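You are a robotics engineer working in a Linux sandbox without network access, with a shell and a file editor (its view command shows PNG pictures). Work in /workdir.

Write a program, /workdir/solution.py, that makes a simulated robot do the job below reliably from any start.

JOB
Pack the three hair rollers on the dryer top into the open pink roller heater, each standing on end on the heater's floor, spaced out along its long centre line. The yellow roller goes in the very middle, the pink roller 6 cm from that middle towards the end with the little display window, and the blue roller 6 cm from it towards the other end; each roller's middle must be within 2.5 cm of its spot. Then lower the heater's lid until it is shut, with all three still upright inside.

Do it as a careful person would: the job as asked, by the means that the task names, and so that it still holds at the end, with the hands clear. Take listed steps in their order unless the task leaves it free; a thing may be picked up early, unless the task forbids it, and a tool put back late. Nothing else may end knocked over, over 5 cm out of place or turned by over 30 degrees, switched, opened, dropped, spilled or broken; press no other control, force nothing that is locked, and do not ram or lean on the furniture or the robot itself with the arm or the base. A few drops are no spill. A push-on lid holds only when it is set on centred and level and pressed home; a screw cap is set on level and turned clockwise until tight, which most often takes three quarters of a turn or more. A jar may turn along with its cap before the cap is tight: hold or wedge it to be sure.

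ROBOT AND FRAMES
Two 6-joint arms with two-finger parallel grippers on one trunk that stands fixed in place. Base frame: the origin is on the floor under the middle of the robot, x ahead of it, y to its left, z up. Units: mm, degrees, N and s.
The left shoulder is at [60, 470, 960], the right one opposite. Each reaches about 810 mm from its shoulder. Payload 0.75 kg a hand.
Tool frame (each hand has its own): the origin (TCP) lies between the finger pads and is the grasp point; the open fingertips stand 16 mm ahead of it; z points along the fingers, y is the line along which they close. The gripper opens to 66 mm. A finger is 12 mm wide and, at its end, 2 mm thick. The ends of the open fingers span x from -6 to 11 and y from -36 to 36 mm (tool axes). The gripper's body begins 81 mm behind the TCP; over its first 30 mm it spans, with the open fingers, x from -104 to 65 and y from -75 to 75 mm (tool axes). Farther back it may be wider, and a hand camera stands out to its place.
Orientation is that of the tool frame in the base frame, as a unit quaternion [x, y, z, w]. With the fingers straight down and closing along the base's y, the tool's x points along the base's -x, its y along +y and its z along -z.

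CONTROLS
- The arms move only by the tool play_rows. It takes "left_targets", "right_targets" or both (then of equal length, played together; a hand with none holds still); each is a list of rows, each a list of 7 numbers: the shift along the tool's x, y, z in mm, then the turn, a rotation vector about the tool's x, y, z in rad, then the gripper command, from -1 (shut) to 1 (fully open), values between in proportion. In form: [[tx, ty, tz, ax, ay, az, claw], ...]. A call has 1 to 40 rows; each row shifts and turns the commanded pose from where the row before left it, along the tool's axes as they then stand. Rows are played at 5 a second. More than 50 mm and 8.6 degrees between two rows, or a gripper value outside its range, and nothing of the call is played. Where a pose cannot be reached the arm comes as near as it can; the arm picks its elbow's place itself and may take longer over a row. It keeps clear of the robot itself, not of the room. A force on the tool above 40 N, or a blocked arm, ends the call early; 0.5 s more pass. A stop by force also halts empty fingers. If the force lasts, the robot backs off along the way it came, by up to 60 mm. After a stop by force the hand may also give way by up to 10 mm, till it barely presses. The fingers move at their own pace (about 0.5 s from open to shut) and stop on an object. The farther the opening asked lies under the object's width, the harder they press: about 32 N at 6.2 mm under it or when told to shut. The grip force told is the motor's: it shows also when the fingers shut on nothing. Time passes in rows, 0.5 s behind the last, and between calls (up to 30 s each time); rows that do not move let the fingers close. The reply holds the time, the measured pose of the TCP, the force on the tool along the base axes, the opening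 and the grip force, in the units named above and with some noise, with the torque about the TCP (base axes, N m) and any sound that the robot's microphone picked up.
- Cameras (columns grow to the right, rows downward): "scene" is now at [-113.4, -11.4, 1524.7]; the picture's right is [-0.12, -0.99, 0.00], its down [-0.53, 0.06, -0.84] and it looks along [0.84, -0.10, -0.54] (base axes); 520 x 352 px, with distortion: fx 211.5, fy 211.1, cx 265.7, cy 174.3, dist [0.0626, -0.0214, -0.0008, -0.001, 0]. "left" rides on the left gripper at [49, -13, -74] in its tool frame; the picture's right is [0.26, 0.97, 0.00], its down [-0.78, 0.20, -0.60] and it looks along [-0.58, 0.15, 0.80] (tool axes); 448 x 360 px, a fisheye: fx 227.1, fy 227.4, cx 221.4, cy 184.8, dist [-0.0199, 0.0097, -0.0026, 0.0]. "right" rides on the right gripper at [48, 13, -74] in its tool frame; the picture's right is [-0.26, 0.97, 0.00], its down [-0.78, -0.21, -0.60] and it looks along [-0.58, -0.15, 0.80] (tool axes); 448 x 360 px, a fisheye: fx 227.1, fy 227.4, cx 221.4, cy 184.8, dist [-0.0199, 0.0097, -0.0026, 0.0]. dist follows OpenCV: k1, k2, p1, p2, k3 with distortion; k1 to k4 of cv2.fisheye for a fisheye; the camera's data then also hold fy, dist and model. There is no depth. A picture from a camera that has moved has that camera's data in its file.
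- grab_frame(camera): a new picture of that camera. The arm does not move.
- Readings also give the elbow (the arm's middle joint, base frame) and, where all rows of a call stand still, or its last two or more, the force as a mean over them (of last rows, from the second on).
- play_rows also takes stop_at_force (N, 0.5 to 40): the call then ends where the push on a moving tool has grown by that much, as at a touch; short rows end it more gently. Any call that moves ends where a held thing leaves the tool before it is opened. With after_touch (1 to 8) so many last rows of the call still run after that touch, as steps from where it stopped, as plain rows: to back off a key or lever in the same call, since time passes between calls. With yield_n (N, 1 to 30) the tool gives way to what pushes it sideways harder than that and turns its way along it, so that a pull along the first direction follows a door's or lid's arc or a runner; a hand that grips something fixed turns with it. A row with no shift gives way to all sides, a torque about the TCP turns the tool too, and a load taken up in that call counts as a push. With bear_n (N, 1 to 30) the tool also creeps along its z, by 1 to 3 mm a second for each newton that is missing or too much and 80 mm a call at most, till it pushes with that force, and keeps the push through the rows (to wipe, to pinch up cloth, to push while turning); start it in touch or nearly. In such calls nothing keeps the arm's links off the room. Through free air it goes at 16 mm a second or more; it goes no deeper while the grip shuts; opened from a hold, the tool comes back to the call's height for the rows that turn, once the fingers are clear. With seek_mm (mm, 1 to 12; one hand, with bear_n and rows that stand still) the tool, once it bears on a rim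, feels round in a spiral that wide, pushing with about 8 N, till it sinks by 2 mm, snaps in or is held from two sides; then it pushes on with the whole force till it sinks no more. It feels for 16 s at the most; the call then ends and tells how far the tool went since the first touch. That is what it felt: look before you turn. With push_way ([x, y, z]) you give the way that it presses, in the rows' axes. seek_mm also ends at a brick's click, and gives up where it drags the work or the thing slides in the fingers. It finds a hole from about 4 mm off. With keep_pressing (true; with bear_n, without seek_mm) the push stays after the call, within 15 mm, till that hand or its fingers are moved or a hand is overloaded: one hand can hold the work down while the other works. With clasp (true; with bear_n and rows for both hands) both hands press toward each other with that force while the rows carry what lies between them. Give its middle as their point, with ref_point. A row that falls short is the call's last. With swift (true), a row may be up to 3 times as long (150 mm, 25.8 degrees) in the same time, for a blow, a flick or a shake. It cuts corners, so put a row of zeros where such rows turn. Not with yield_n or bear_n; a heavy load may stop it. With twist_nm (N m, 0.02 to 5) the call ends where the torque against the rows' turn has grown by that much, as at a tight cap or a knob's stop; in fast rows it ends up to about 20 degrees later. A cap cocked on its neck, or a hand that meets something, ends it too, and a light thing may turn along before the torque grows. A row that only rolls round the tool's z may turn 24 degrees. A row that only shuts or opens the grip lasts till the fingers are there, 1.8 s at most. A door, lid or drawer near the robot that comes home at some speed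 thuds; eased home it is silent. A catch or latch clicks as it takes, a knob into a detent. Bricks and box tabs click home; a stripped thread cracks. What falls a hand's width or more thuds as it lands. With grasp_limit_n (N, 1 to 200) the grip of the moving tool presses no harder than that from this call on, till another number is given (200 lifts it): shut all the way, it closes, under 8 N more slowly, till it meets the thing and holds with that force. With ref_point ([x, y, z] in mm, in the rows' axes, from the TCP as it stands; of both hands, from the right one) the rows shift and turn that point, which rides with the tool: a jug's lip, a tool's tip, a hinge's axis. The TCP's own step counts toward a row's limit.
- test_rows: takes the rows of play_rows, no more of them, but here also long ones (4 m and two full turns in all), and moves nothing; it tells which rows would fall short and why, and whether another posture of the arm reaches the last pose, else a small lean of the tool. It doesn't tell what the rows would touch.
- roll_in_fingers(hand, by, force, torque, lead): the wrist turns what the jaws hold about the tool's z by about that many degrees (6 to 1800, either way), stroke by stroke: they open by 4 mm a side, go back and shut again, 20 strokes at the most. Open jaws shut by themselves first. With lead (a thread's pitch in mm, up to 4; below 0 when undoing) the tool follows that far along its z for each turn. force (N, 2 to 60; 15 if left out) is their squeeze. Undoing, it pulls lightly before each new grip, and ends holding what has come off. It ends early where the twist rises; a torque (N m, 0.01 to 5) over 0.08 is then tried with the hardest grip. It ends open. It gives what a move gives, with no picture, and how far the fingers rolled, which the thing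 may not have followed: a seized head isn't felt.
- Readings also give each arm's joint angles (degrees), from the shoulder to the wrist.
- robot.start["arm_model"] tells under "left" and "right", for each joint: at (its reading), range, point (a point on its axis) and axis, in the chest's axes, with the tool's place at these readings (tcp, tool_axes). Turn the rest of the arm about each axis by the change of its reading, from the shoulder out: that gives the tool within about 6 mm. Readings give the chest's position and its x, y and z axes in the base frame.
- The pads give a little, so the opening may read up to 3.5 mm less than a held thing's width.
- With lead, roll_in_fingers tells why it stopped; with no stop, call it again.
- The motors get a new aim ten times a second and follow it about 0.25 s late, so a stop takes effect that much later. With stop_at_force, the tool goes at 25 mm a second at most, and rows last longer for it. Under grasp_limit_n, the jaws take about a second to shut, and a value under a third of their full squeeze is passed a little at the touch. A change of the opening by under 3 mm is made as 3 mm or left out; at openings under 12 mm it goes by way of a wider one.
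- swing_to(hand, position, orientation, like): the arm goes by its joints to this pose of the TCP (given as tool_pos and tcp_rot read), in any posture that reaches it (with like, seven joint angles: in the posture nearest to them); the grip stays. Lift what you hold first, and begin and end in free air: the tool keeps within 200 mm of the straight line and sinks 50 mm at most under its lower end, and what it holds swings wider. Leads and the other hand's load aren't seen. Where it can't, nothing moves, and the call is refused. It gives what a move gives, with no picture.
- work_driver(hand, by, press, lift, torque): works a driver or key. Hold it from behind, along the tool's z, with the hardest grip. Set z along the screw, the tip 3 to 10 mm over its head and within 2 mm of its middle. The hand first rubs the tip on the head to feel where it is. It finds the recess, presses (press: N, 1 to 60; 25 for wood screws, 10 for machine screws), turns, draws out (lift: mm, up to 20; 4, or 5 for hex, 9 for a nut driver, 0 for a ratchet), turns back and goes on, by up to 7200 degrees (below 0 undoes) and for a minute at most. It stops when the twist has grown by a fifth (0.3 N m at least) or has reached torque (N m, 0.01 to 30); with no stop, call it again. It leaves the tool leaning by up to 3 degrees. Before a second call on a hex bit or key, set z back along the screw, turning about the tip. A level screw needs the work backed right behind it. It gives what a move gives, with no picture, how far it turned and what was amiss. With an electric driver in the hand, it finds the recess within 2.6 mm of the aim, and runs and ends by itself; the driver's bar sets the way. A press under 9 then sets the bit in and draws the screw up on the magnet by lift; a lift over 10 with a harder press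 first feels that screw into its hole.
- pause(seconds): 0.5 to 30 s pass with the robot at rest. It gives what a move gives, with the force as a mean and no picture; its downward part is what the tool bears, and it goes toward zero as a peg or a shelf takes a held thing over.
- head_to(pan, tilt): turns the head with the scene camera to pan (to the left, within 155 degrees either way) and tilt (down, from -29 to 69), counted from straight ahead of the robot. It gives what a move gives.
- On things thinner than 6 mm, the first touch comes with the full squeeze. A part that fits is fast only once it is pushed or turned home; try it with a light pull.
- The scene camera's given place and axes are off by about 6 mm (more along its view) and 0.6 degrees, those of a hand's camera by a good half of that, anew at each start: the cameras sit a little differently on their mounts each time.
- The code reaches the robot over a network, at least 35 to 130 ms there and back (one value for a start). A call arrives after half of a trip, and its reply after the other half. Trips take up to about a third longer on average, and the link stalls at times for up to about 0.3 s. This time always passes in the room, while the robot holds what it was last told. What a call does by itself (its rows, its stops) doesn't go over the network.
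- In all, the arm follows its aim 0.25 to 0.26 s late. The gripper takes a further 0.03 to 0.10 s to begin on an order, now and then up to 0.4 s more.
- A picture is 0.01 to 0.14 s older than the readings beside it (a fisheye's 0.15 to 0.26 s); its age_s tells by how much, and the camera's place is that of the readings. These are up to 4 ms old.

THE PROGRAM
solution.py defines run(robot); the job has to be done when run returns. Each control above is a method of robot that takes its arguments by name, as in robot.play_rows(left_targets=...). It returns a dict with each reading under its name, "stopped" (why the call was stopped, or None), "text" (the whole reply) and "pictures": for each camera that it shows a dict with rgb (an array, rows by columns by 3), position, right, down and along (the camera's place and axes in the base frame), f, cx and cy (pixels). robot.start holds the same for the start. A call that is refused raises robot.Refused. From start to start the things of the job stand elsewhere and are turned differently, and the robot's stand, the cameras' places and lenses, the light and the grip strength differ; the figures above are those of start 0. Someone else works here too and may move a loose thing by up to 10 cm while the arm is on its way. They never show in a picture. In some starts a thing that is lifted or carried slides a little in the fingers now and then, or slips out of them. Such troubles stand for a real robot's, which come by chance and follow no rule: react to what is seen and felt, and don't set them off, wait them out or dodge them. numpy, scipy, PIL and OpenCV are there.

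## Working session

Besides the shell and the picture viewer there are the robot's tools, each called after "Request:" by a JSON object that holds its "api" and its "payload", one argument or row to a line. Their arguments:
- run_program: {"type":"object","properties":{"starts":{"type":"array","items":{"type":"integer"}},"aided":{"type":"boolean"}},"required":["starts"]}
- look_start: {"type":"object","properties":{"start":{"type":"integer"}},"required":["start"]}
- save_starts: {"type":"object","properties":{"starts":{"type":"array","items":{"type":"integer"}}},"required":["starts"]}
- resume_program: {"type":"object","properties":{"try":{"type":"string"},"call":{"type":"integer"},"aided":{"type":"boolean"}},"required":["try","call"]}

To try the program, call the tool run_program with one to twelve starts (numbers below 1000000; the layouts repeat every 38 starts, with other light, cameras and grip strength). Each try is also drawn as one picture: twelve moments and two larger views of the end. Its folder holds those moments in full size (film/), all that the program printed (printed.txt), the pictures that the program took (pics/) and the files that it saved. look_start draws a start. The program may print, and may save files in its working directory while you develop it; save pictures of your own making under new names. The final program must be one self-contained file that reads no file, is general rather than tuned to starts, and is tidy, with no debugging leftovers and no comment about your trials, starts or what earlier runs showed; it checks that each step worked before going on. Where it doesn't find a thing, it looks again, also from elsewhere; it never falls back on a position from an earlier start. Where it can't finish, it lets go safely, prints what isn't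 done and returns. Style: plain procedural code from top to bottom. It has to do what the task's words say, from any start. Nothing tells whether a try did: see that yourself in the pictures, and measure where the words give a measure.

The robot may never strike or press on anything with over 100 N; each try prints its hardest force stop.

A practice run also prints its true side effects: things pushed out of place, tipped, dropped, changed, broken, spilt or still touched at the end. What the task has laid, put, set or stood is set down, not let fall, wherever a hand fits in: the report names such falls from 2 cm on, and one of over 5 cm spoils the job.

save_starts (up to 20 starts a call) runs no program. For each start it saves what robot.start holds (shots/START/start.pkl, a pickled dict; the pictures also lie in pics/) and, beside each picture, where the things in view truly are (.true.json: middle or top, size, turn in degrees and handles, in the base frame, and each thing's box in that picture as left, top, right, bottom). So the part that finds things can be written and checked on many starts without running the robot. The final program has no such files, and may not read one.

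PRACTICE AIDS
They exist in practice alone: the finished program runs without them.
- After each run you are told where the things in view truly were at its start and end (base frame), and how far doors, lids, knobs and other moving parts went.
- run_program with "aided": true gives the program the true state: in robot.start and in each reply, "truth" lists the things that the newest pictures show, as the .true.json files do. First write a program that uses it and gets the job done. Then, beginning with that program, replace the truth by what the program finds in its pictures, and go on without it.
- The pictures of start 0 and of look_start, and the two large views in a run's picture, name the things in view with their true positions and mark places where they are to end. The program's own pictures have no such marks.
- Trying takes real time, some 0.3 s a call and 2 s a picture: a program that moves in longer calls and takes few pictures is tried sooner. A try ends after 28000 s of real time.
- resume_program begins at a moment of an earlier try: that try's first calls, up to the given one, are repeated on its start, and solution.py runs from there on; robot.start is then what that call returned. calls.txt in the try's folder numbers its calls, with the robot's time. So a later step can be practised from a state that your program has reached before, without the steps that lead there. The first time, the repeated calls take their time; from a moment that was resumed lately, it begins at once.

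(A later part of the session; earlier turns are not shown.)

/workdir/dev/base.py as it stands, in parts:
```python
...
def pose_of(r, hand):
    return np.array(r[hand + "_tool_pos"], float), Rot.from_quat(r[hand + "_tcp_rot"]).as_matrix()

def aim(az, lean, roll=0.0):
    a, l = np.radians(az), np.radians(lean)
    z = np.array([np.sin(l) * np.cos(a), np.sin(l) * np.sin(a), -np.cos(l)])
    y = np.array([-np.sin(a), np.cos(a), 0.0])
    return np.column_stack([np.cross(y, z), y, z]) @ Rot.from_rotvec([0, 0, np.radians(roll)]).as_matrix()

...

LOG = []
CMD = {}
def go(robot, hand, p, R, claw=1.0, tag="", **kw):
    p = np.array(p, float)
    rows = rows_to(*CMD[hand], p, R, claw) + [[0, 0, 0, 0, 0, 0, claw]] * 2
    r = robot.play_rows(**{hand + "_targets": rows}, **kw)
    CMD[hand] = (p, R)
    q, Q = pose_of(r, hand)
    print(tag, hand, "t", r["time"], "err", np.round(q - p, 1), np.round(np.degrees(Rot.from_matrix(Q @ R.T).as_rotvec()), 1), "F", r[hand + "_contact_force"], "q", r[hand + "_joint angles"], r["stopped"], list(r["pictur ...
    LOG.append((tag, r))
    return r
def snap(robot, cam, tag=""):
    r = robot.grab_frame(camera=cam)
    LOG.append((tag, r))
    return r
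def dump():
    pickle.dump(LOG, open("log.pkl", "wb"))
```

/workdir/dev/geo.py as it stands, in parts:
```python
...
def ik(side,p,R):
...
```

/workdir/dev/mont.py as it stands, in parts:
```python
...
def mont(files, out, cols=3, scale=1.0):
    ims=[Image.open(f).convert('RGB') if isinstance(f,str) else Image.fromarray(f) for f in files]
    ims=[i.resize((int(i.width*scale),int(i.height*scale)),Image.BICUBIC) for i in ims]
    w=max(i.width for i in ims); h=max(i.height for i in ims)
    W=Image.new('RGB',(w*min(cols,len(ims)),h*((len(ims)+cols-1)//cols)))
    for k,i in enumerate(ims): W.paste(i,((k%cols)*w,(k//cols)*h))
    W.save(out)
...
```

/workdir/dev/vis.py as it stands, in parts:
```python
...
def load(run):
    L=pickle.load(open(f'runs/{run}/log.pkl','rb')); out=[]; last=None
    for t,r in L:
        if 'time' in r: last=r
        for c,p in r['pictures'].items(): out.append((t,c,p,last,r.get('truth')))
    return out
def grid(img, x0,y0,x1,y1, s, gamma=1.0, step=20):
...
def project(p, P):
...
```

View /workdir/tmp/a.png

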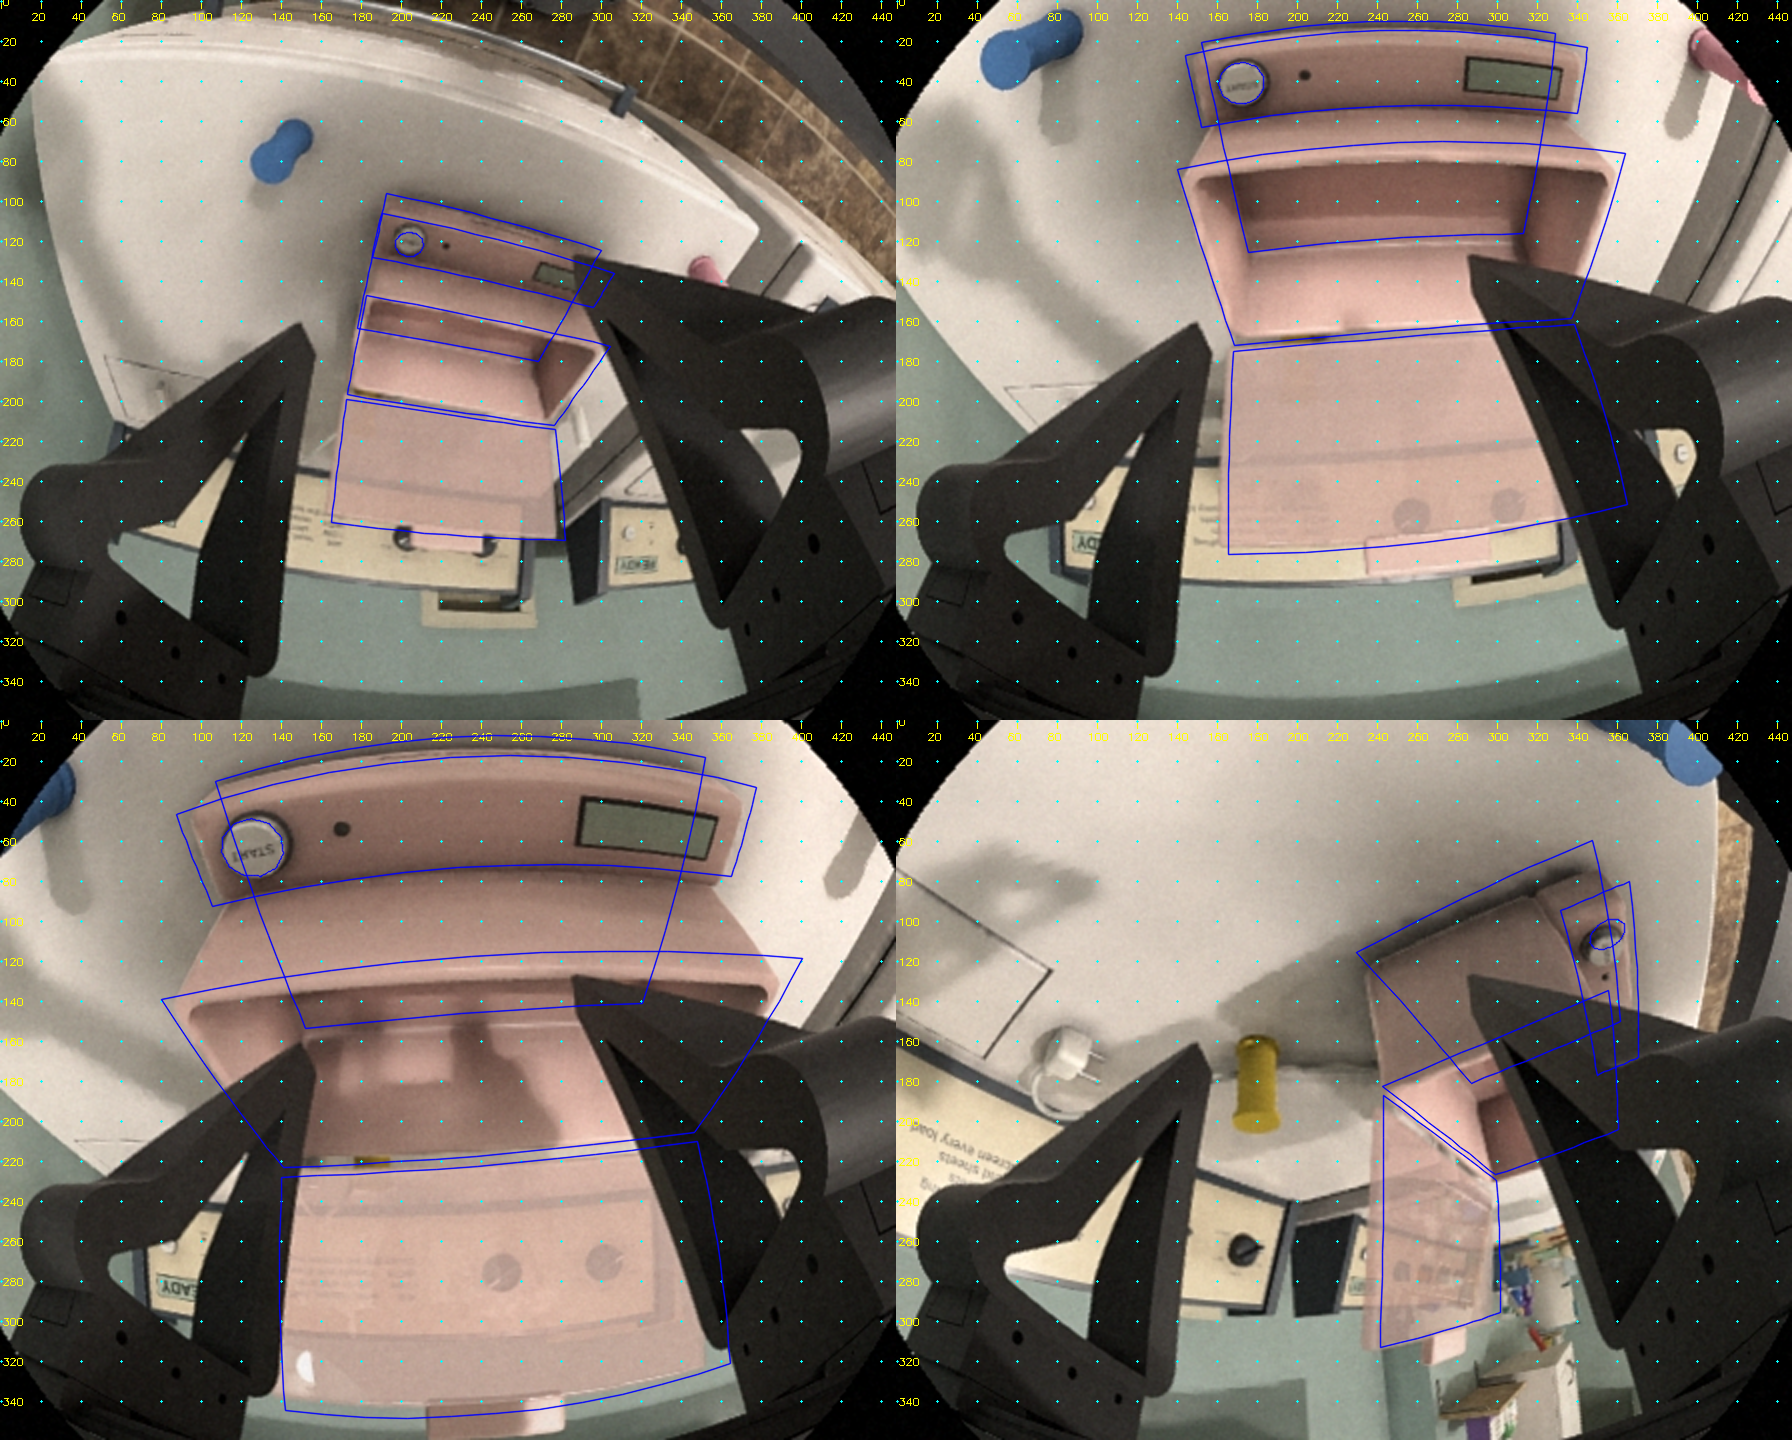

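```bash
cd /workdir; sed -i 's/    LOG.append((tag, r))\n    return r//' dev/base.py; python3 - <<'EOF'
s=open('dev/base.py').read()
s=s.replace('''    CMD[hand] = (p, R)
''','''    CMD[hand] = (p, R)
    r["cmd"] = (hand, p, R)
''').replace('''    print(tag, hand, "t"''','''    if VERBOSE: print(tag, hand, "t"''').replace("LOG = []","LOG = []\nVERBOSE = False")
open('dev/base.py','w').write(s)
EOF
cat dev/base.py > solution.py; cat >> solution.py <<'EOF'
def reach(hand, p, R):
    return np.linalg.norm(p - 200 * R[:, 2] - [60, 470 if hand == "left" else -470, 960])
def run(robot):
    s = robot.start
    for h in ("left", "right"):
        CMD[h] = pose_of(s, h)
    lid = [t for t in s["truth"] if t["name"] == "roller heater lid"][0]
    H = np.array(lid["pivot"]) - [55, 0, 94]
    rng = np.random.default_rng(int(s["pictures"]["scene"]["f"] * 10))
    try:
        for hand, m in (("right", 1), ("left", -1)):
            home = CMD[hand]
            last = None
            for x, y, z, az, lean in ((-160, -150, 260, 40, 20), (-90, -60, 190, 20, 30), (-60, -30, 160, 10, 30), (-80, -40, 170, -10, 30), (-80, 20, 170, 30, 32),
                                      (-30, -40, 190, 30, 22), (-120, -100, 150, 45, 40), (-100, -200, 150, 45, 35), (0, -200, 150, 70, 40), (-70, -60, 170, 20, 30)):
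                p, R = H + [x, y * m, z], aim(az * m, lean)
                if reach(hand, p, R) > 600:
                    continue
                go(robot, hand, p, R, claw=0, tag="view")
                snap(robot, hand, "view")
                last = (p, R)
            if last:
                p, R = last
                for d in [(0, 0, 4)] * 3 + [(0, 0, -4)] * 7 + [(0, 0, 4)] * 4:
                    p = p + d
                    go(robot, hand, p, R, claw=0, tag="step")
                for i in range(10):
                    q = last[0] + rng.uniform(-12, 12, 3) - [10, 10 * m, 0]
                    go(robot, hand, q, R, claw=0, tag="rand")
            go(robot, hand, H + [-160, -150 * m, 260], aim(40 * m, 20), tag="out")
            go(robot, hand, *home, tag="home")
    finally:
        dump()
EOF
```

```text
(no output)
```

Request:
{"api": "run_program", "payload": {
  "starts": [1,7,14,20,8,9],
  "aided": true
}}

```text
start 1: the program ran to its end; ended at 97 s after 78 calls; force stops 0; side effects: none; picture: runs/006_start1/film.png
truly, at the start (base frame, mm): hair roller middle [423.0, 85.0, 945.0], turned -2.0 degrees; hair roller middle [430.0, -307.0, 945.0], turned -85.0 degrees; roller heater lid middle [606.0, -110.0, 1067.0], turned to 100.0 degrees (shut 0.0, open 100.0); roller heater start button middle [464.0, -185.0, 955.0], slid to -0.0 (shut 0.0, open 3.0); washer lid middle [620.0, 602.0, 910.0], turned to -0.0 degrees (shut 0.0, open 100.0)
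truly, at the end (base frame, mm): hair roller middle [395.0, 32.0, 945.0], turned -8.0 degrees; hair roller middle [693.0, -188.0, 945.0], turned -73.0 degrees; hair roller middle [430.0, -307.0, 945.0], turned -85.0 degrees; roller heater lid middle [606.0, -110.0, 1067.0], turned to 100.0 degrees (shut 0.0, open 100.0); washer lid middle [620.0, 602.0, 910.0], turned to -0.0 degrees (shut 0.0, open 100.0); roller heater start button middle [464.0, -185.0, 955.0], slid to -0.0 (shut 0.0, open 3.0)
truly, parts that move: roller heater lid turns from 0 (shut) to 100 (open) degrees: 100 at the start, 100 to 100 on the way, 100 at the end; roller heater start button slides from 0 (shut) to 3 (open) mm: -0 at the start, -0 to -0 on the way, -0 at the end; washer lid turns from 0 (shut) to 100 (open) degrees: -0 at the start, -0 to -0 on the way, -0 at the end; dryer heat dial turns from 0 (shut) to 110 (open) degrees: 110 at the start, 110 to 110 on the way, 110 at the end; dryer lint screen slides from 0 (shut) to 200 (open) mm: -0 at the start, -0 to -0 on the way, -0 at the end; dryer start button slides from 0 (shut) to 3 (open) mm: -0 at the start, -0 to -0 on the way, -0 at the end; dryer cycle dial turns from 0 (shut) to 240 (open) degrees: 0 at the start, 0 to 0 on the way, 0 at the end; washer start button slides from 0 (shut) to 3 (open) mm: -0 at the start, -0 to -0 on the way, -0 at the end

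start 7: the program ran to its end; ended at 102 s after 84 calls; force stops 0; side effects: none; picture: runs/006_start7/film.png
truly, at the start (base frame, mm): hair roller middle [372.0, 249.0, 945.0], turned -56.0 degrees; hair roller middle [654.0, -82.0, 945.0], turned -34.0 degrees; hair roller middle [572.0, -132.0, 945.0], turned -90.0 degrees; roller heater lid middle [556.0, 40.0, 1067.0], turned to 100.0 degrees (shut 0.0, open 100.0); lip balm middle [600.0, 220.0, 948.0], turned -90.0 degrees
truly, at the end (base frame, mm): hair roller middle [372.0, 249.0, 945.0], turned -56.0 degrees; hair roller middle [654.0, -82.0, 945.0], turned -34.0 degrees; hair roller middle [572.0, -132.0, 945.0], turned -90.0 degrees; roller heater lid middle [556.0, 40.0, 1067.0], turned to 100.0 degrees (shut 0.0, open 100.0); lip balm middle [600.0, 220.0, 948.0], turned -90.0 degrees
truly, parts that move: roller heater lid turns from 0 (shut) to 100 (open) degrees: 100 at the start, 100 to 100 on the way, 100 at the end; roller heater start button slides from 0 (shut) to 3 (open) mm: -0 at the start, -0 to -0 on the way, -0 at the end; dryer lint screen slides from 0 (shut) to 200 (open) mm: -0 at the start, -0 to -0 on the way, -0 at the end; dryer start button slides from 0 (shut) to 3 (open) mm: -0 at the start, -0 to -0 on the way, -0 at the end; dryer heat dial turns from 0 (shut) to 110 (open) degrees: 110 at the start, 110 to 110 on the way, 110 at the end; dryer cycle dial turns from 0 (shut) to 240 (open) degrees: 0 at the start, 0 to 0 on the way, 0 at the end; washer start button slides from 0 (shut) to 3 (open) mm: -0 at the start, -0 to -0 on the way, -0 at the end

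start 14: the program ran to its end; ended at 103 s after 86 calls; force stops 0; side effects: none; picture: runs/006_start14/film.png
truly, at the start (base frame, mm): hair roller middle [399.0, 152.0, 945.0], turned -25.0 degrees; hair roller middle [585.0, -132.0, 945.0], turned 173.0 degrees; hair roller middle [431.0, -156.0, 945.0], turned -107.0 degrees; roller heater lid middle [556.0, -10.0, 1067.0], turned to 100.0 degrees (shut 0.0, open 100.0); washer lid middle [570.0, 702.0, 910.0], turned to -0.0 degrees (shut 0.0, open 100.0)
truly, at the end (base frame, mm): hair roller middle [399.0, 152.0, 945.0], turned -25.0 degrees; hair roller middle [585.0, -132.0, 945.0], turned 173.0 degrees; hair roller middle [431.0, -156.0, 945.0], turned -107.0 degrees; roller heater lid middle [556.0, -10.0, 1067.0], turned to 100.0 degrees (shut 0.0, open 100.0); washer lid middle [570.0, 702.0, 910.0], turned to -0.0 degrees (shut 0.0, open 100.0); roller heater start button middle [414.0, -85.0, 955.0], slid to -0.0 (shut 0.0, open 3.0)
truly, parts that move: roller heater lid turns from 0 (shut) to 100 (open) degrees: 100 at the start, 100 to 100 on the way, 100 at the end; washer lid turns from 0 (shut) to 100 (open) degrees: -0 at the start, -0 to -0 on the way, -0 at the end; roller heater start button slides from 0 (shut) to 3 (open) mm: -0 at the start, -0 to -0 on the way, -0 at the end; dryer lint screen slides from 0 (shut) to 200 (open) mm: -0 at the start, -0 to -0 on the way, -0 at the end; dryer start button slides from 0 (shut) to 3 (open) mm: -0 at the start, -0 to -0 on the way, -0 at the end; dryer heat dial turns from 0 (shut) to 110 (open) degrees: 110 at the start, 110 to 110 on the way, 110 at the end; dryer cycle dial turns from 0 (shut)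 to 240 (open) degrees: 0 at the start, 0 to 0 on the way, 0 at the end; washer start button slides from 0 (shut) to 3 (open) mm: -0 at the start, -0 to -0 on the way, -0 at the end

start 20: the program ran to its end; ended at 99 s after 78 calls; force stops 0; side effects: none; picture: runs/006_start20/film.png
truly, at the start (base frame, mm): hair roller middle [363.0, 4.0, 945.0], turned -12.0 degrees; roller heater top [490.0, -160.0, 931.0], turned -90.0 degrees; hair roller middle [505.0, -334.0, 945.0], turned -142.0 degrees; roller heater lid middle [556.0, -160.0, 1067.0], turned to 100.0 degrees (shut 0.0, open 100.0); roller heater start button middle [414.0, -235.0, 955.0], slid to -0.0 (shut 0.0, open 3.0); roller heater middle [470.0, -160.0, 959.0], turned -90.0 degrees; washer lid middle [570.0, 551.0, 910.0], turned to -0.0 degrees (shut 0.0, open 100.0)
truly, at the end (base frame, mm): hair roller middle [363.0, 4.0, 945.0], turned -12.0 degrees; hair roller middle [666.0, -233.0, 945.0], turned -17.0 degrees; hair roller middle [505.0, -334.0, 945.0], turned -142.0 degrees; roller heater lid middle [556.0, -160.0, 1067.0], turned to 100.0 degrees (shut 0.0, open 100.0); washer lid middle [570.0, 551.0, 910.0], turned to -0.0 degrees (shut 0.0, open 100.0); roller heater start button middle [414.0, -235.0, 955.0], slid to -0.0 (shut 0.0, open 3.0); roller heater middle [470.0, -160.0, 959.0], turned -90.0 degrees
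truly, parts that move: roller heater lid turns from 0 (shut) to 100 (open) degrees: 100 at the start, 100 to 100 on the way, 100 at the end; roller heater start button slides from 0 (shut) to 3 (open) mm: -0 at the start, -0 to -0 on the way, -0 at the end; washer lid turns from 0 (shut) to 100 (open) degrees: -0 at the start, -0 to -0 on the way, -0 at the end; dryer heat dial turns from 0 (shut) to 110 (open) degrees: 110 at the start, 110 to 110 on the way, 110 at the end; dryer lint screen slides from 0 (shut) to 200 (open) mm: -0 at the start, -0 to -0 on the way, -0 at the end; dryer start button slides from 0 (shut) to 3 (open) mm: -0 at the start, -0 to -0 on the way, -0 at the end; dryer cycle dial turns from 0 (shut) to 240 (open) degrees: 0 at the start, 0 to 0 on the way, 0 at the end; washer start button slides from 0 (shut) to 3 (open) mm: -0 at the start, -0 to -0 on the way, -0 at the end

start 8: the program ran to its end; ended at 105 s after 84 calls; force stops 0; side effects: none; picture: runs/006_start8/film.png
truly, at the start (base frame, mm): hair roller middle [357.0, 166.0, 945.0], turned 136.0 degrees; hair roller middle [589.0, -104.0, 945.0], turned -178.0 degrees; hair roller middle [455.0, -145.0, 945.0], turned 98.0 degrees; roller heater lid middle [556.0, 40.0, 1067.0], turned to 100.0 degrees (shut 0.0, open 100.0); lip balm middle [600.0, 220.0, 948.0], turned -90.0 degrees
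truly, at the end (base frame, mm): hair roller middle [357.0, 166.0, 945.0], turned 136.0 degrees; hair roller middle [589.0, -104.0, 945.0], turned -178.0 degrees; hair roller middle [455.0, -145.0, 945.0], turned 98.0 degrees; roller heater lid middle [556.0, 40.0, 1067.0], turned to 100.0 degrees (shut 0.0, open 100.0); lip balm middle [600.0, 220.0, 948.0], turned -90.0 degrees
truly, parts that move: roller heater lid turns from 0 (shut) to 100 (open) degrees: 100 at the start, 100 to 100 on the way, 100 at the end; roller heater start button slides from 0 (shut) to 3 (open) mm: -0 at the start, -0 to -0 on the way, -0 at the end; dryer lint screen slides from 0 (shut) to 200 (open) mm: -0 at the start, -0 to -0 on the way, -0 at the end; dryer start button slides from 0 (shut) to 3 (open) mm: -0 at the start, -0 to -0 on the way, -0 at the end; dryer heat dial turns from 0 (shut) to 110 (open) degrees: 110 at the start, 110 to 110 on the way, 110 at the end; dryer cycle dial turns from 0 (shut) to 240 (open) degrees: 0 at the start, 0 to 0 on the way, 0 at the end; washer start button slides from 0 (shut) to 3 (open) mm: -0 at the start, -0 to -0 on the way, -0 at the end

start 9: the program ran to its end; ended at 103 s after 84 calls; force stops 0; side effects: none; picture: runs/006_start9/film.png
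truly, at the start (base frame, mm): hair roller middle [430.0, 190.0, 945.0], turned -86.0 degrees; hair roller middle [656.0, -26.0, 945.0], turned -119.0 degrees; hair roller middle [531.0, -125.0, 945.0], turned 30.0 degrees; roller heater lid middle [556.0, 40.0, 1067.0], turned to 100.0 degrees (shut 0.0, open 100.0); lip balm middle [600.0, 220.0, 948.0], turned -90.0 degrees
truly, at the end (base frame, mm): hair roller middle [430.0, 190.0, 945.0], turned -86.0 degrees; hair roller middle [656.0, -26.0, 945.0], turned -119.0 degrees; hair roller middle [531.0, -125.0, 945.0], turned 30.0 degrees; roller heater lid middle [556.0, 40.0, 1067.0], turned to 100.0 degrees (shut 0.0, open 100.0); lip balm middle [600.0, 220.0, 948.0], turned -90.0 degrees
truly, parts that move: roller heater lid turns from 0 (shut) to 100 (open) degrees: 100 at the start, 100 to 100 on the way, 100 at the end; roller heater start button slides from 0 (shut) to 3 (open) mm: -0 at the start, -0 to -0 on the way, -0 at the end; dryer lint screen slides from 0 (shut) to 200 (open) mm: -0 at the start, -0 to -0 on the way, -0 at the end; dryer start button slides from 0 (shut) to 3 (open) mm: -0 at the start, -0 to -0 on the way, -0 at the end; dryer heat dial turns from 0 (shut) to 110 (open) degrees: 110 at the start, 110 to 110 on the way, 110 at the end; dryer cycle dial turns from 0 (shut) to 240 (open) degrees: 0 at the start, 0 to 0 on the way, 0 at the end; washer start button slides from 0 (shut) to 3 (open) mm: -0 at the start, -0 to -0 on the way, -0 at the end
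```

```bash
cd /workdir; cat > dev/fric.py <<'EOF'
import sys; sys.path.insert(0,'dev')
from geo import *; import pickle
from vis import pose_of
import matplotlib; matplotlib.use('Agg'); import matplotlib.pyplot as plt
EOF
python3 -c "import matplotlib; print(matplotlib.__version__)"; python3 - <<'EOF'
import sys; sys.path.insert(0,'dev')
from geo import *; import pickle
from vis import pose_of
np.set_printoptions(precision=2,suppress=True,linewidth=200)
for run in ('006_start7',):
    L=pickle.load(open(f'runs/{run}/log.pkl','rb')); prev=None
    for t,r in L:
        if 'cmd' not in r: continue
        h,p,R=r['cmd']; side=1 if h=='left' else -1
        if h=='left': continue
        qc,_=ik(side,p,R); pm,Rm=pose_of(r,h); qm,d=ik(side,pm,Rm)
        q=np.array(r[h+'_joint angles'])[[0,1,3,4,5,6]]*np.array([-side,1,1,-side,1,-side])
        print(t,'dq',(qc-prev) if prev is not None else '', 'cmd-q',qc-q,'ik-q',qm-q,pm-p); prev=qc
EOF
```

```text
view dq  cmd-q [-0.25 -0.19  0.05  0.46 -0.71 -0.36] ik-q [ 0.01 -0.09  0.05  0.03  0.04 -0.08] [-1.6 -1.4 -1.5]
view dq [  3.94  18.99 -12.05 -13.44 -11.22  23.77] cmd-q [-0.11 -0.2  -0.1   0.23 -0.72  0.21] ik-q [ 0.02 -0.05  0.05  0.04  0.03  0.01] [-1.6 -1.6 -3.3]
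view dq [ -3.86 -22.58  45.08   8.99 -37.98 -22.95] cmd-q [-0.27 -2.38  1.28  0.62 -1.4  -0.34] ik-q [-0.05 -0.15  0.02  0.04  0.03 -0.02] [  2.4   3.5 -13.6]
view dq [-12.92  -9.39   9.39  11.52   4.15 -18.24] cmd-q [-0.6  -2.18  0.87  1.04  0.15 -0.78] ik-q [-0.04 -0.14  0.05  0.09 -0.02 -0.08] [  3.7   6.1 -10.1]
view dq [-16.49  17.71 -20.77  29.35  10.92 -50.35] cmd-q [-0.19  0.04 -0.51  0.59  0.17  0.07] ik-q [-0.1  -0.17  0.25  0.17 -0.06 -0.02] [-1.7 -1.4 -3.7]
view dq [ 31.28  15.94 -32.56 -49.21  19.64  90.58] cmd-q [-0.11 -0.53 -0.07  0.28 -0.29  0.25] ik-q [ 0.06 -0.08  0.01 -0.01  0.01  0.08] [-0.6  0.3 -5.1]
step dq [ 0.    0.31 -1.3   0.06  0.95 -0.31] cmd-q [-0.21 -0.32 -0.17  0.34 -0.24  0.03] ik-q [-0.02 -0.16  0.28 -0.03 -0.15  0.16] [-0.9 -0.2 -4.3]
step dq [ 0.    0.34 -1.37  0.05  0.98 -0.32] cmd-q [-0.21 -0.58  0.16  0.39 -0.47  0.01] ik-q [-0.01 -0.16  0.11 -0.04 -0.06  0.05] [-0.5  0.1 -4. ]
step dq [ 0.    0.38 -1.44  0.05  1.01 -0.33] cmd-q [-0.21 -0.7   0.22  0.44 -0.46  0.08] ik-q [-0.04 -0.15  0.02  0.02 -0.04  0.08] [ 0.   0.4 -4.4]
step dq [ 0.   -0.38  1.44 -0.05 -1.01  0.33] cmd-q [-0.21 -1.08  1.46  0.39 -0.87  0.41] ik-q [-0.03 -0.   -0.08  0.01  0.14  0.06] [ 0.7  1.8 -1.9]
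step dq [ 0.   -0.34  1.37 -0.05 -0.98  0.32] cmd-q [-0.21 -1.52  1.13  0.34 -0.64  0.43] ik-q [-0.04 -0.21  0.25  0.03 -0.04 -0.03] [ 0.9  2.5 -8. ]
step dq [ 0.   -0.31  1.3  -0.06 -0.95  0.31] cmd-q [-0.21 -1.83  0.93  0.28 -0.69  0.45] ik-q [-0.02 -0.13  0.18 -0.06 -0.06  0.22] [  1.1   2.9 -12.7]
step dq [ 0.   -0.28  1.25 -0.06 -0.92  0.31] cmd-q [-0.21 -2.2   0.18  0.22 -0.42  0.25] ik-q [-0.04 -0.17  0.17 -0.   -0.11  0.03] [  0.9   3.1 -20.5]
step dq [ 0.   -0.25  1.2  -0.06 -0.9   0.3 ] cmd-q [-0.21 -2.45  0.68  0.26 -0.72  0.26] ik-q [-0.04 -0.13  0.12 -0.05 -0.07  0.06] [  1.4   3.3 -20.2]
step dq [ 0.   -0.22  1.15 -0.07 -0.88  0.3 ] cmd-q [-0.11 -2.67  0.63  0.19 -0.5   0.35] ik-q [ 0.11 -0.06  0.01 -0.12  0.09  0.14] [  1.4   4.2 -22.7]
step dq [ 0.   -0.2   1.11 -0.07 -0.86  0.29] cmd-q [-0.11 -2.67  0.63  0.12 -0.66  0.45] ik-q [ 0.08 -0.15  0.06 -0.15 -0.05  0.08] [  1.3   3.7 -22.1]
step dq [ 0.    0.2  -1.11  0.07  0.86 -0.29] cmd-q [-0.11 -2.37  0.13  0.19 -0.3   0.15] ik-q [ 0.06 -0.14  0.27 -0.08 -0.15  0.14] [  1.1   3.2 -23.2]
step dq [ 0.    0.22 -1.15  0.07  0.88 -0.3 ] cmd-q [-0.21 -2.15 -0.42  0.26 -0.12  0.06] ik-q [-0.02 -0.17  0.24 -0.11 -0.14  0.13] [  0.7   2.4 -23.7]
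step dq [ 0.    0.25 -1.2   0.06  0.9  -0.3 ] cmd-q [-0.21 -1.9  -0.42  0.32 -0.02  0.05] ik-q [-0.06 -0.06 -0.05 -0.02  0.04  0.01] [  1.1   2.5 -20.6]
step dq [ 0.    0.28 -1.25  0.06  0.92 -0.31] cmd-q [-0.21 -1.63  0.13  0.38 -0.49  0.05] ik-q [-0.08 -0.23  0.23  0.01 -0.23  0.03] [  1.    1.6 -14.6]
rand dq [ 0.35 -2.68  5.73 -0.35 -2.8   1.31] cmd-q [-0.06 -2.6   0.86  0.23 -0.79  0.36] ik-q [ 0.04 -0.04  0.04 -0.02  0.03  0.06] [  2.21   3.43 -20.77]
rand dq [-0.86  0.46 -0.11  0.32 -0.59 -0.72] cmd-q [-0.32 -2.04  0.65  0.45 -0.58  0.04] ik-q [-0.03 -0.09  0.19 -0.02 -0.01  0.06] [  0.65   3.21 -16.65]
rand dq [ 1.69 -0.9   0.41 -0.64  0.99  1.47] cmd-q [-0.13 -2.64  0.76  0.31 -0.19  0.31] ik-q [ 0.03 -0.16  0.17 -0.08 -0.08  0.2 ] [  2.8    5.11 -20.47]
rand dq [-0.62 -2.73  2.32  0.28  0.19 -0.72] cmd-q [-0.45 -2.77  1.18  0.59 -0.5  -0.01] ik-q [ 0.04 -0.14  0.16 -0.01 -0.09  0.11] [  1.37   7.27 -18.76]
rand dq [ 0.21  0.53  2.34 -0.32 -2.66  1.15] cmd-q [-0.34 -2.24  0.92  0.37 -0.96  0.23] ik-q [-0.01 -0.12  0.09 -0.02 -0.02  0.09] [  0.23   3.67 -15.95]
rand dq [-0.49 -0.21 -3.36  0.48  3.23 -1.64] cmd-q [-0.53 -2.14 -0.74  0.65 -0.13 -0.2 ] ik-q [ 0.04 -0.04  0.06  0.05  0.02  0.04] [ -1.46   4.18 -25.01]
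rand dq [-0.44  3.11 -2.12  0.11 -1.07 -0.1 ] cmd-q [-0.46  0.07 -0.96  0.56 -0.3  -0.21] ik-q [-0.02 -0.12  0.17 -0.05  0.04  0.11] [-3.89 -1.71 -5.29]
rand dq [ 0.74 -4.36  5.63 -0.4  -0.98  1.13] cmd-q [-0.13 -2.19  0.27  0.26 -0.59  0.22] ik-q [ 0.04 -0.15  0.05 -0.03  0.01  0.04] [  1.11   2.7  -18.66]
rand dq [ 0.56  4.26 -5.44 -0.13  1.29  0.15] cmd-q [-0.17 -0.53  0.33  0.23 -0.59  0.37] ik-q [ 0.03 -0.21  0.29 -0.12 -0.15  0.04] [-0.91 -0.11 -3.09]
rand dq [-0.72 -4.51  6.19  0.15 -1.82 -0.15] cmd-q [-0.29 -3.14  1.82  0.48 -1.22  0.22] ik-q [ 0.05 -0.15  0.05 -0.01  0.04  0.14] [  2.23   6.11 -18.3 ]
out dq [ -2.36 -13.65  -0.67  13.28  18.71 -24.68] cmd-q [-0.45 -2.19  0.75  0.56 -0.91 -0.36] ik-q [ 0.03 -0.16  0.21  0.   -0.06  0.  ] [  1.5   5.5 -13.6]
home dq [-55.47 -28.6   33.07   5.12  15.33 -14.42] cmd-q [ 0.18 -0.79  0.03 -0.22  0.63  0.22] ik-q [-0.01 -0.11  0.12  0.02 -0.04 -0.  ] [ 4.5  0.  -3.4]Traceback (most recent call last):
  File "<string>", line 1, in <module>
    import matplotlib; print(matplotlib.__version__)
    ^^^^^^^^^^^^^^^^^
ModuleNotFoundError: No module named 'matplotlib'
```

```bash
cd /workdir; python3 - <<'EOF'
import sys; sys.path.insert(0,'dev')
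from geo import *; import pickle
from vis import pose_of
np.set_printoptions(precision=2,suppress=True,linewidth=200)
ALL=[]
for run in (1,7,14,20,8,9):
  for hand in ('right','left'):
    L=pickle.load(open(f'runs/006_start{run}/log.pkl','rb')); prev=None; D=[]
    for t,r in L:
        if 'cmd' not in r or r['cmd'][0]!=hand: continue
        h,p,R=r['cmd']; side=1 if h=='left' else -1
        qc,_=ik(side,p,R); pm,Rm=pose_of(r,h); qm,d=ik(side,pm,Rm)
        q=np.array(r[h+'_joint angles'])[[0,1,3,4,5,6]]*np.array([-side,1,1,-side,1,-side])
        if prev is not None and t in('step','rand'): D.append((q-prev,qc-q,np.hypot(pm[0]-60,pm[1]-470*side),q))
        prev=q
    if not D: continue
    dq=np.array([d[0] for d in D]); e=np.array([d[1] for d in D])
    s=f'{run:2d} {hand:5s} r={np.mean([d[2] for d in D]):.0f} '
    for j in range(6):
        th=0.25
        a=e[dq[:,j]>th,j]; b=e[dq[:,j]<-th,j]
        s+=' | %5.2f(%.2f) %5.2f(%.2f)'%(np.median(a) if len(a) else np.nan,np.std(a) if len(a) else 0,np.median(b) if len(b) else np.nan,np.std(b) if len(b) else 0)
    print(s)
    if run in (1,) and hand=='right':
        for d in D: print('      ',d[0],d[1])
EOF
```

```text
 1 right r=501  | -0.11(0.06) -0.43(0.09) | -0.16(0.00) -1.99(0.04) |  0.41(0.15) -0.31(0.18) |  0.77(0.08)  0.52(0.03) | -0.13(0.11) -0.50(0.09) |  0.03(0.11) -0.42(0.16)
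       [ 0.2  0.  -0.4 -0.1  0.6  0.1] [-0.03  0.07 -0.73  0.42  0.09  0.03]
       [ 0.1  0.1 -1.1  0.   0.9  0. ] [-0.13  0.02 -0.48  0.49 -0.04 -0.13]
       [ 0.1  0.1 -1.1  0.   1.   0. ] [-0.23 -0.01 -0.24  0.55 -0.26 -0.3 ]
       [ 0.   0.   0.2  0.  -0.5  0. ] [-0.23 -0.08  0.42  0.49 -0.54 -0.13]
       [ 0.   0.   0.9  0.  -0.9  0. ] [-0.23 -0.13  0.37  0.42 -0.41  0.03]
       [ 0.   0.1  0.5 -0.1 -0.7  0.2] [-0.23 -0.28  0.69  0.45 -0.48 -0.01]
       [ 0.   0.   0.8 -0.1 -0.6  0.2] [-0.23 -0.31  0.7   0.48 -0.64 -0.04]
       [ 0.   0.   1.  -0.1 -0.9  0.1] [-0.23 -0.33  0.5   0.51 -0.5   0.02]
       [ 0.   0.   0.8  0.  -0.7  0.2] [-0.23 -0.34  0.47  0.43 -0.55 -0.01]
       [ 0.   0.   0.9 -0.1 -0.8  0. ] [-0.23 -0.34  0.34  0.45 -0.5   0.16]
       [ 0.   0.  -0.1  0.   0.4  0. ] [-0.23 -0.34 -0.33  0.53 -0.15 -0.01]
       [ 0.   0.  -0.8  0.   0.8  0. ] [-0.23 -0.33 -0.3   0.61 -0.2  -0.18]
       [ 0.   0.  -0.7  0.   0.7  0. ] [-0.23 -0.31 -0.4   0.68 -0.14 -0.34]
       [-0.1  0.  -0.9  0.2  0.6 -0.3] [-0.13 -0.28 -0.31  0.55  0.02 -0.21]
       [ 0.   0.   1.1  0.  -1.2  0. ] [-0.17 -0.34  0.3   0.42 -0.4   0.1 ]
       [ 1.1 -1.7  2.8 -0.6  0.5  1.3] [-0.24 -2.    0.28  0.55 -0.13 -0.2 ]
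       [-0.8  0.   1.2  0.1 -1.7 -0.2] [-0.5  -1.4   0.33  0.81 -0.45 -0.75]
       [ 0.3  0.  -0.8  0.   1.   0. ] [-0.13 -1.24 -0.27  0.58 -0.11 -0.29]
       [-0.8 -2.3  4.2  0.2 -1.7 -0.6] [-0.39 -1.99  0.67  0.72 -0.65 -0.41]
       [-0.6  0.  -4.3  0.7  2.8 -1.4] [-0.43 -0.21 -0.27  0.69 -0.17 -0.44]
       [ 2.8  1.1 -2.1 -1.3  1.5  2.7] [-0.09 -0.16 -0.32  0.49 -0.09  0.04]
       [-0.5  0.   3.5  0.  -2.8  0. ] [-0.3  -1.34  0.34  0.55 -0.35 -0.05]
       [ 0.4  0.  -0.7 -0.2  0.1  0.6] [-0.07 -0.37 -0.02  0.43 -0.24  0.03]
       [-1.1 -0.7  0.7  0.5  0.8 -1.3] [-0.55 -1.91  0.45  0.85 -0.31 -0.65]
 1 left  r=607  |  0.17(0.06) -0.03(0.06) |  0.17(0.09) -2.55(0.28) |  0.50(0.34) -0.54(0.23) | -0.59(0.04) -0.87(0.05) |  0.01(0.19) -0.27(0.22) |  0.20(0.08) -0.09(0.11)
 7 right r=573  | -0.13(0.02) -0.45(0.09) | -0.55(0.30) -2.62(0.34) |  0.81(0.41) -0.02(0.42) |   nan(0.00)  0.31(0.00) | -0.30(0.18) -0.66(0.23) |  0.28(0.08)  0.04(0.09)
 7 left  r=510  |  0.52(0.13)  0.26(0.18) |  0.05(0.01) -2.42(0.10) |  0.58(0.25) -0.52(0.34) | -0.63(0.08) -0.88(0.05) | -0.08(0.24) -0.62(0.12) |  0.41(0.13)  0.13(0.17)
14 right r=535  | -0.05(0.06) -0.38(0.06) | -0.34(0.09) -2.30(0.11) |  0.53(0.15) -0.20(0.20) |  0.56(0.05)  0.28(0.04) | -0.27(0.12) -0.82(0.10) |  0.17(0.12) -0.14(0.14)
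14 left  r=548  |  0.26(0.08) -0.07(0.08) | -0.40(0.20) -2.36(0.14) |  0.60(0.26) -0.16(0.22) | -0.20(0.02) -0.45(0.03) | -0.11(0.11) -0.50(0.15) | -0.07(0.06) -0.33(0.06)
20 right r=431  |  0.06(0.03) -0.22(0.07) |  0.51(0.06) -1.35(0.05) |  0.11(0.11) -0.69(0.06) |  0.21(0.07) -0.01(0.05) |  0.41(0.08)  0.06(0.13) | -0.02(0.05) -0.41(0.07)
20 left  r=604  |  0.30(0.03) -0.03(0.03) |  0.05(0.02) -2.52(0.07) |  0.50(0.12) -0.37(0.14) | -0.48(0.03) -0.75(0.02) |  0.16(0.06) -0.21(0.06) |  0.38(0.06) -0.00(0.04)
 8 right r=572  | -0.11(0.05) -0.40(0.05) | -0.55(0.20) -2.67(0.07) |  0.80(0.13) -0.07(0.36) |  0.66(0.05)  0.44(0.02) | -0.20(0.19) -0.63(0.11) |  0.13(0.04) -0.25(0.07)
 8 left  r=509  |  0.23(0.02) -0.02(0.06) |   nan(0.00) -2.17(0.05) |  0.41(0.09) -0.52(0.18) | -0.17(0.02) -0.44(0.03) | -0.00(0.09) -0.48(0.06) |  0.06(0.03) -0.22(0.03)
 9 right r=572  | -0.32(0.15) -0.48(0.06) | -0.22(0.15) -2.54(0.03) |  0.60(0.26) -0.75(0.35) |  0.49(0.00)  0.33(0.00) | -0.11(0.20) -0.62(0.14) |  0.25(0.11) -0.15(0.06)
 9 left  r=511  |  0.09(0.12) -0.16(0.07) | -0.28(0.12) -2.38(0.07) |  0.75(0.15) -0.16(0.08) | -0.03(0.04) -0.24(0.05) | -0.24(0.07) -0.71(0.09) |  0.08(0.14) -0.22(0.11)
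```

```bash
cd /workdir; python3 - <<'EOF'
import sys; sys.path.insert(0,'dev')
from vis import *; from mont import mont
def rect(x0,x1,y0,y1,z): return [(x0,y0,z),(x1,y0,z),(x1,y1,z),(x0,y1,z),(x0,y0,z)]
a=np.radians(100); u=np.array([-np.cos(a),0,np.sin(a)]); pv=np.array([55,0,94.])
L=[rect(-55,55,-100,100,89),rect(-95,-55,-100,100,38),[pv+u*s+[0,y,0] for s,y in((0,-100),(110,-100),(110,100),(0,100),(0,-100))]]
ims=[]
for run in (1,7,14,20):
    P=load(f'006_start{run}'); print(len(P))
    for t,c,p,r,tr in [P[i] for i in (1,2,-3,-1)]:
        H=np.array([t for t in tr if t['name']=='roller heater lid'][0]['pivot'])-[55,0,94]
        im=p['rgb'].copy()
        for l in L:
            l=np.array(l,float); pts=np.concatenate([np.linspace(l[i],l[i+1],12) for i in range(len(l)-1)])
            cv2.polylines(im,[project(p,pts+H).round().astype(np.int32)],False,(0,0,255),1)
        ims.append(im)
mont(ims,'tmp/a.png',4,1)
EOF
```

```text
13
16
17
13
```

View /workdir/tmp/a.png

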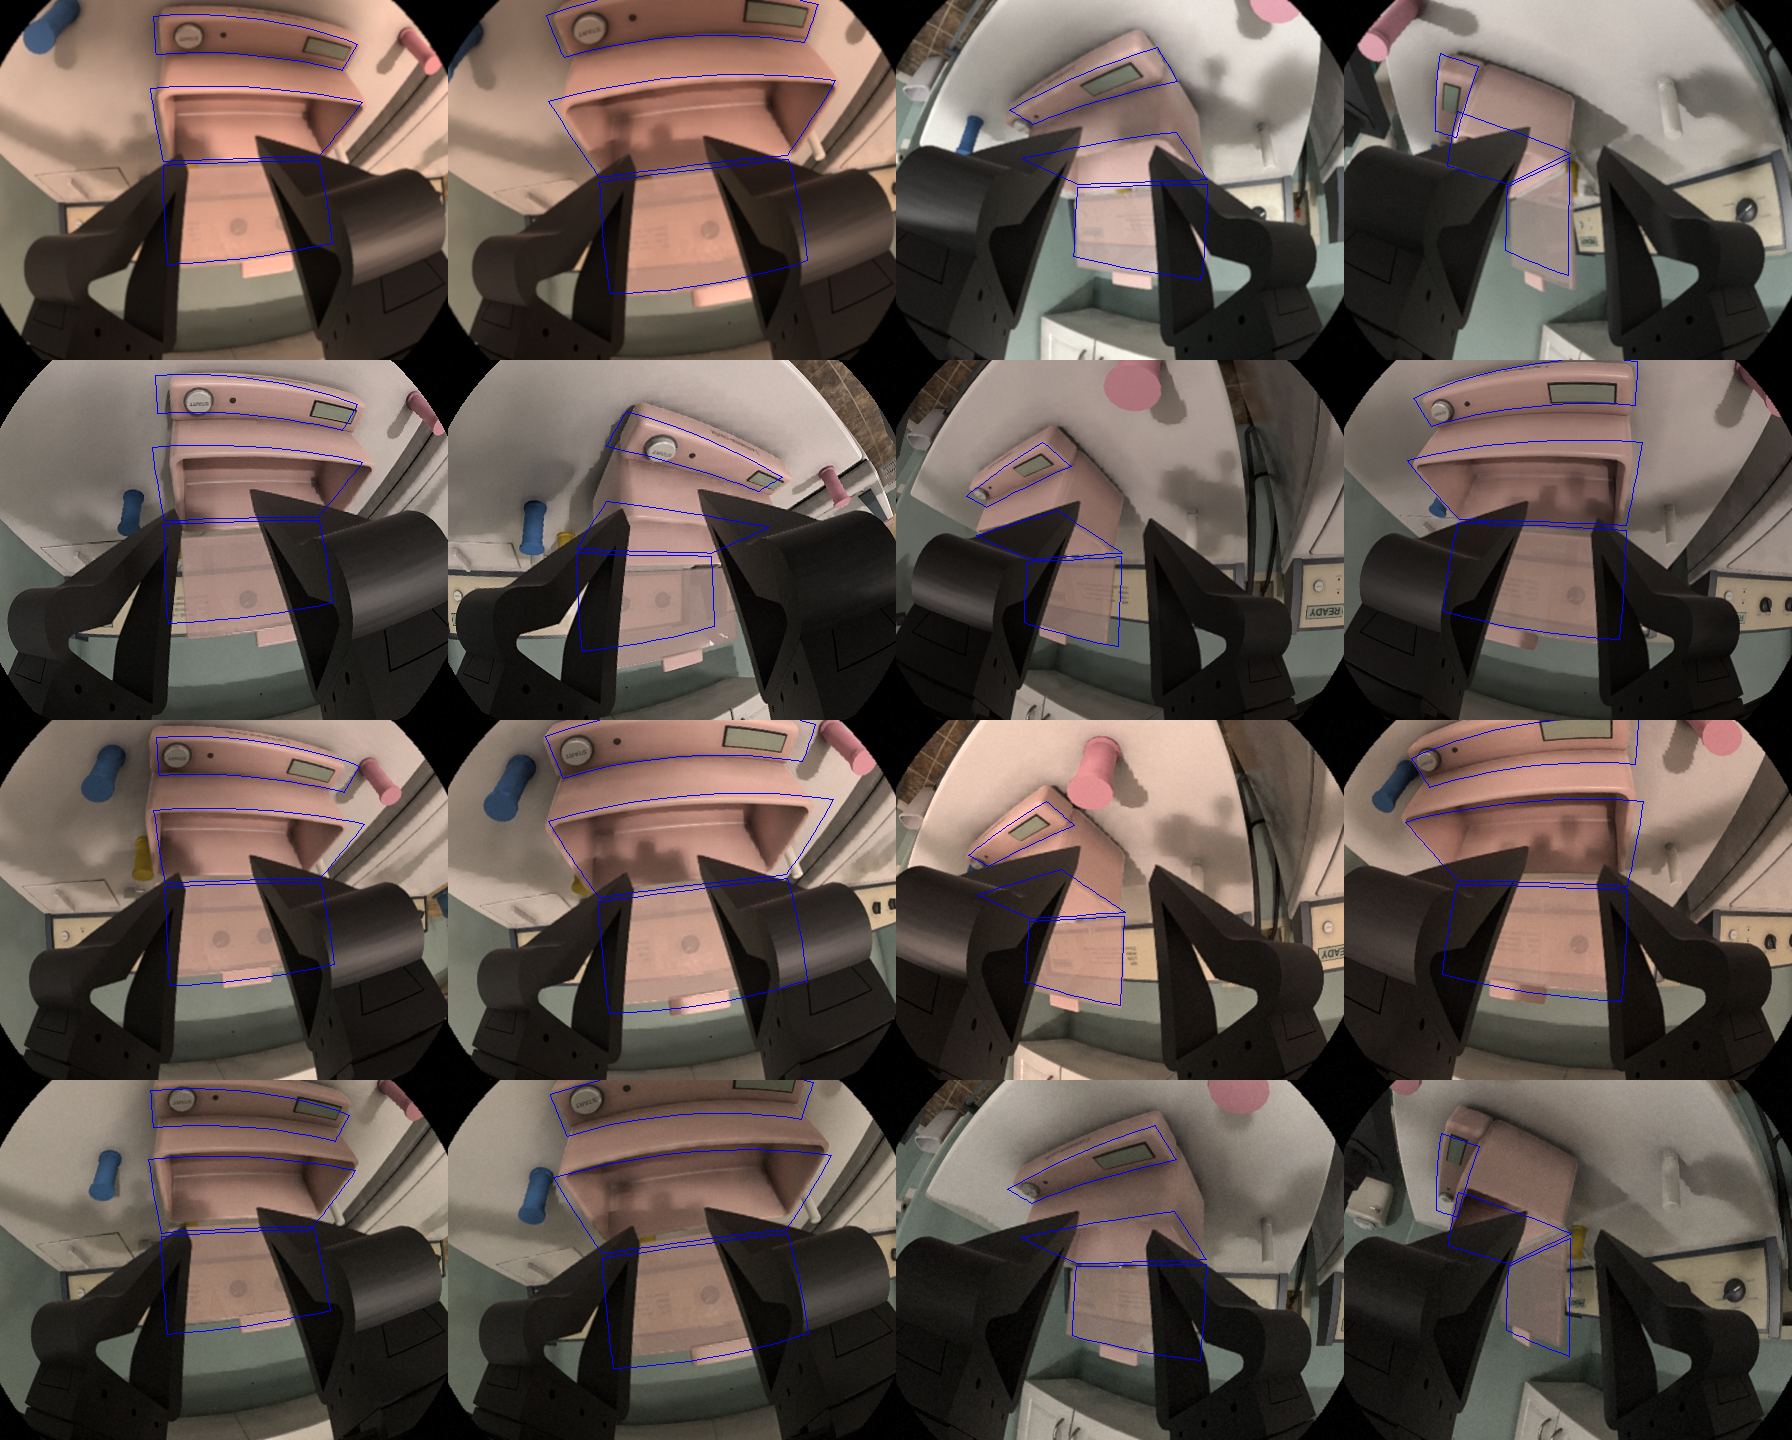

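```bash
cd /workdir; python3 - <<'EOF'
import sys; sys.path.insert(0,'dev')
from vis import *; from mont import mont
P=load('006_start8'); Q=load('006_start9'); 
print([(i,x[1]) for i,x in enumerate(P)])
def crop(x,b): return grid(x[2]['rgb'],*b,3,0.8,20)
mont([crop(P[1],(100,0,400,200)),crop(P[4],(100,0,400,200)),crop(P[-2],(50,0,350,200)),crop(Q[3],(100,0,400,200)),crop(P[-2],(50,160,350,360)),crop(P[2],(100,160,400,360))],'tmp/a.png',2,1)
EOF
```

```text
[(0, 'right'), (1, 'right'), (2, 'right'), (3, 'right'), (4, 'right'), (5, 'right'), (6, 'left'), (7, 'left'), (8, 'left'), (9, 'left'), (10, 'left'), (11, 'left'), (12, 'left'), (13, 'left'), (14, 'left'), (15, 'left')]
```

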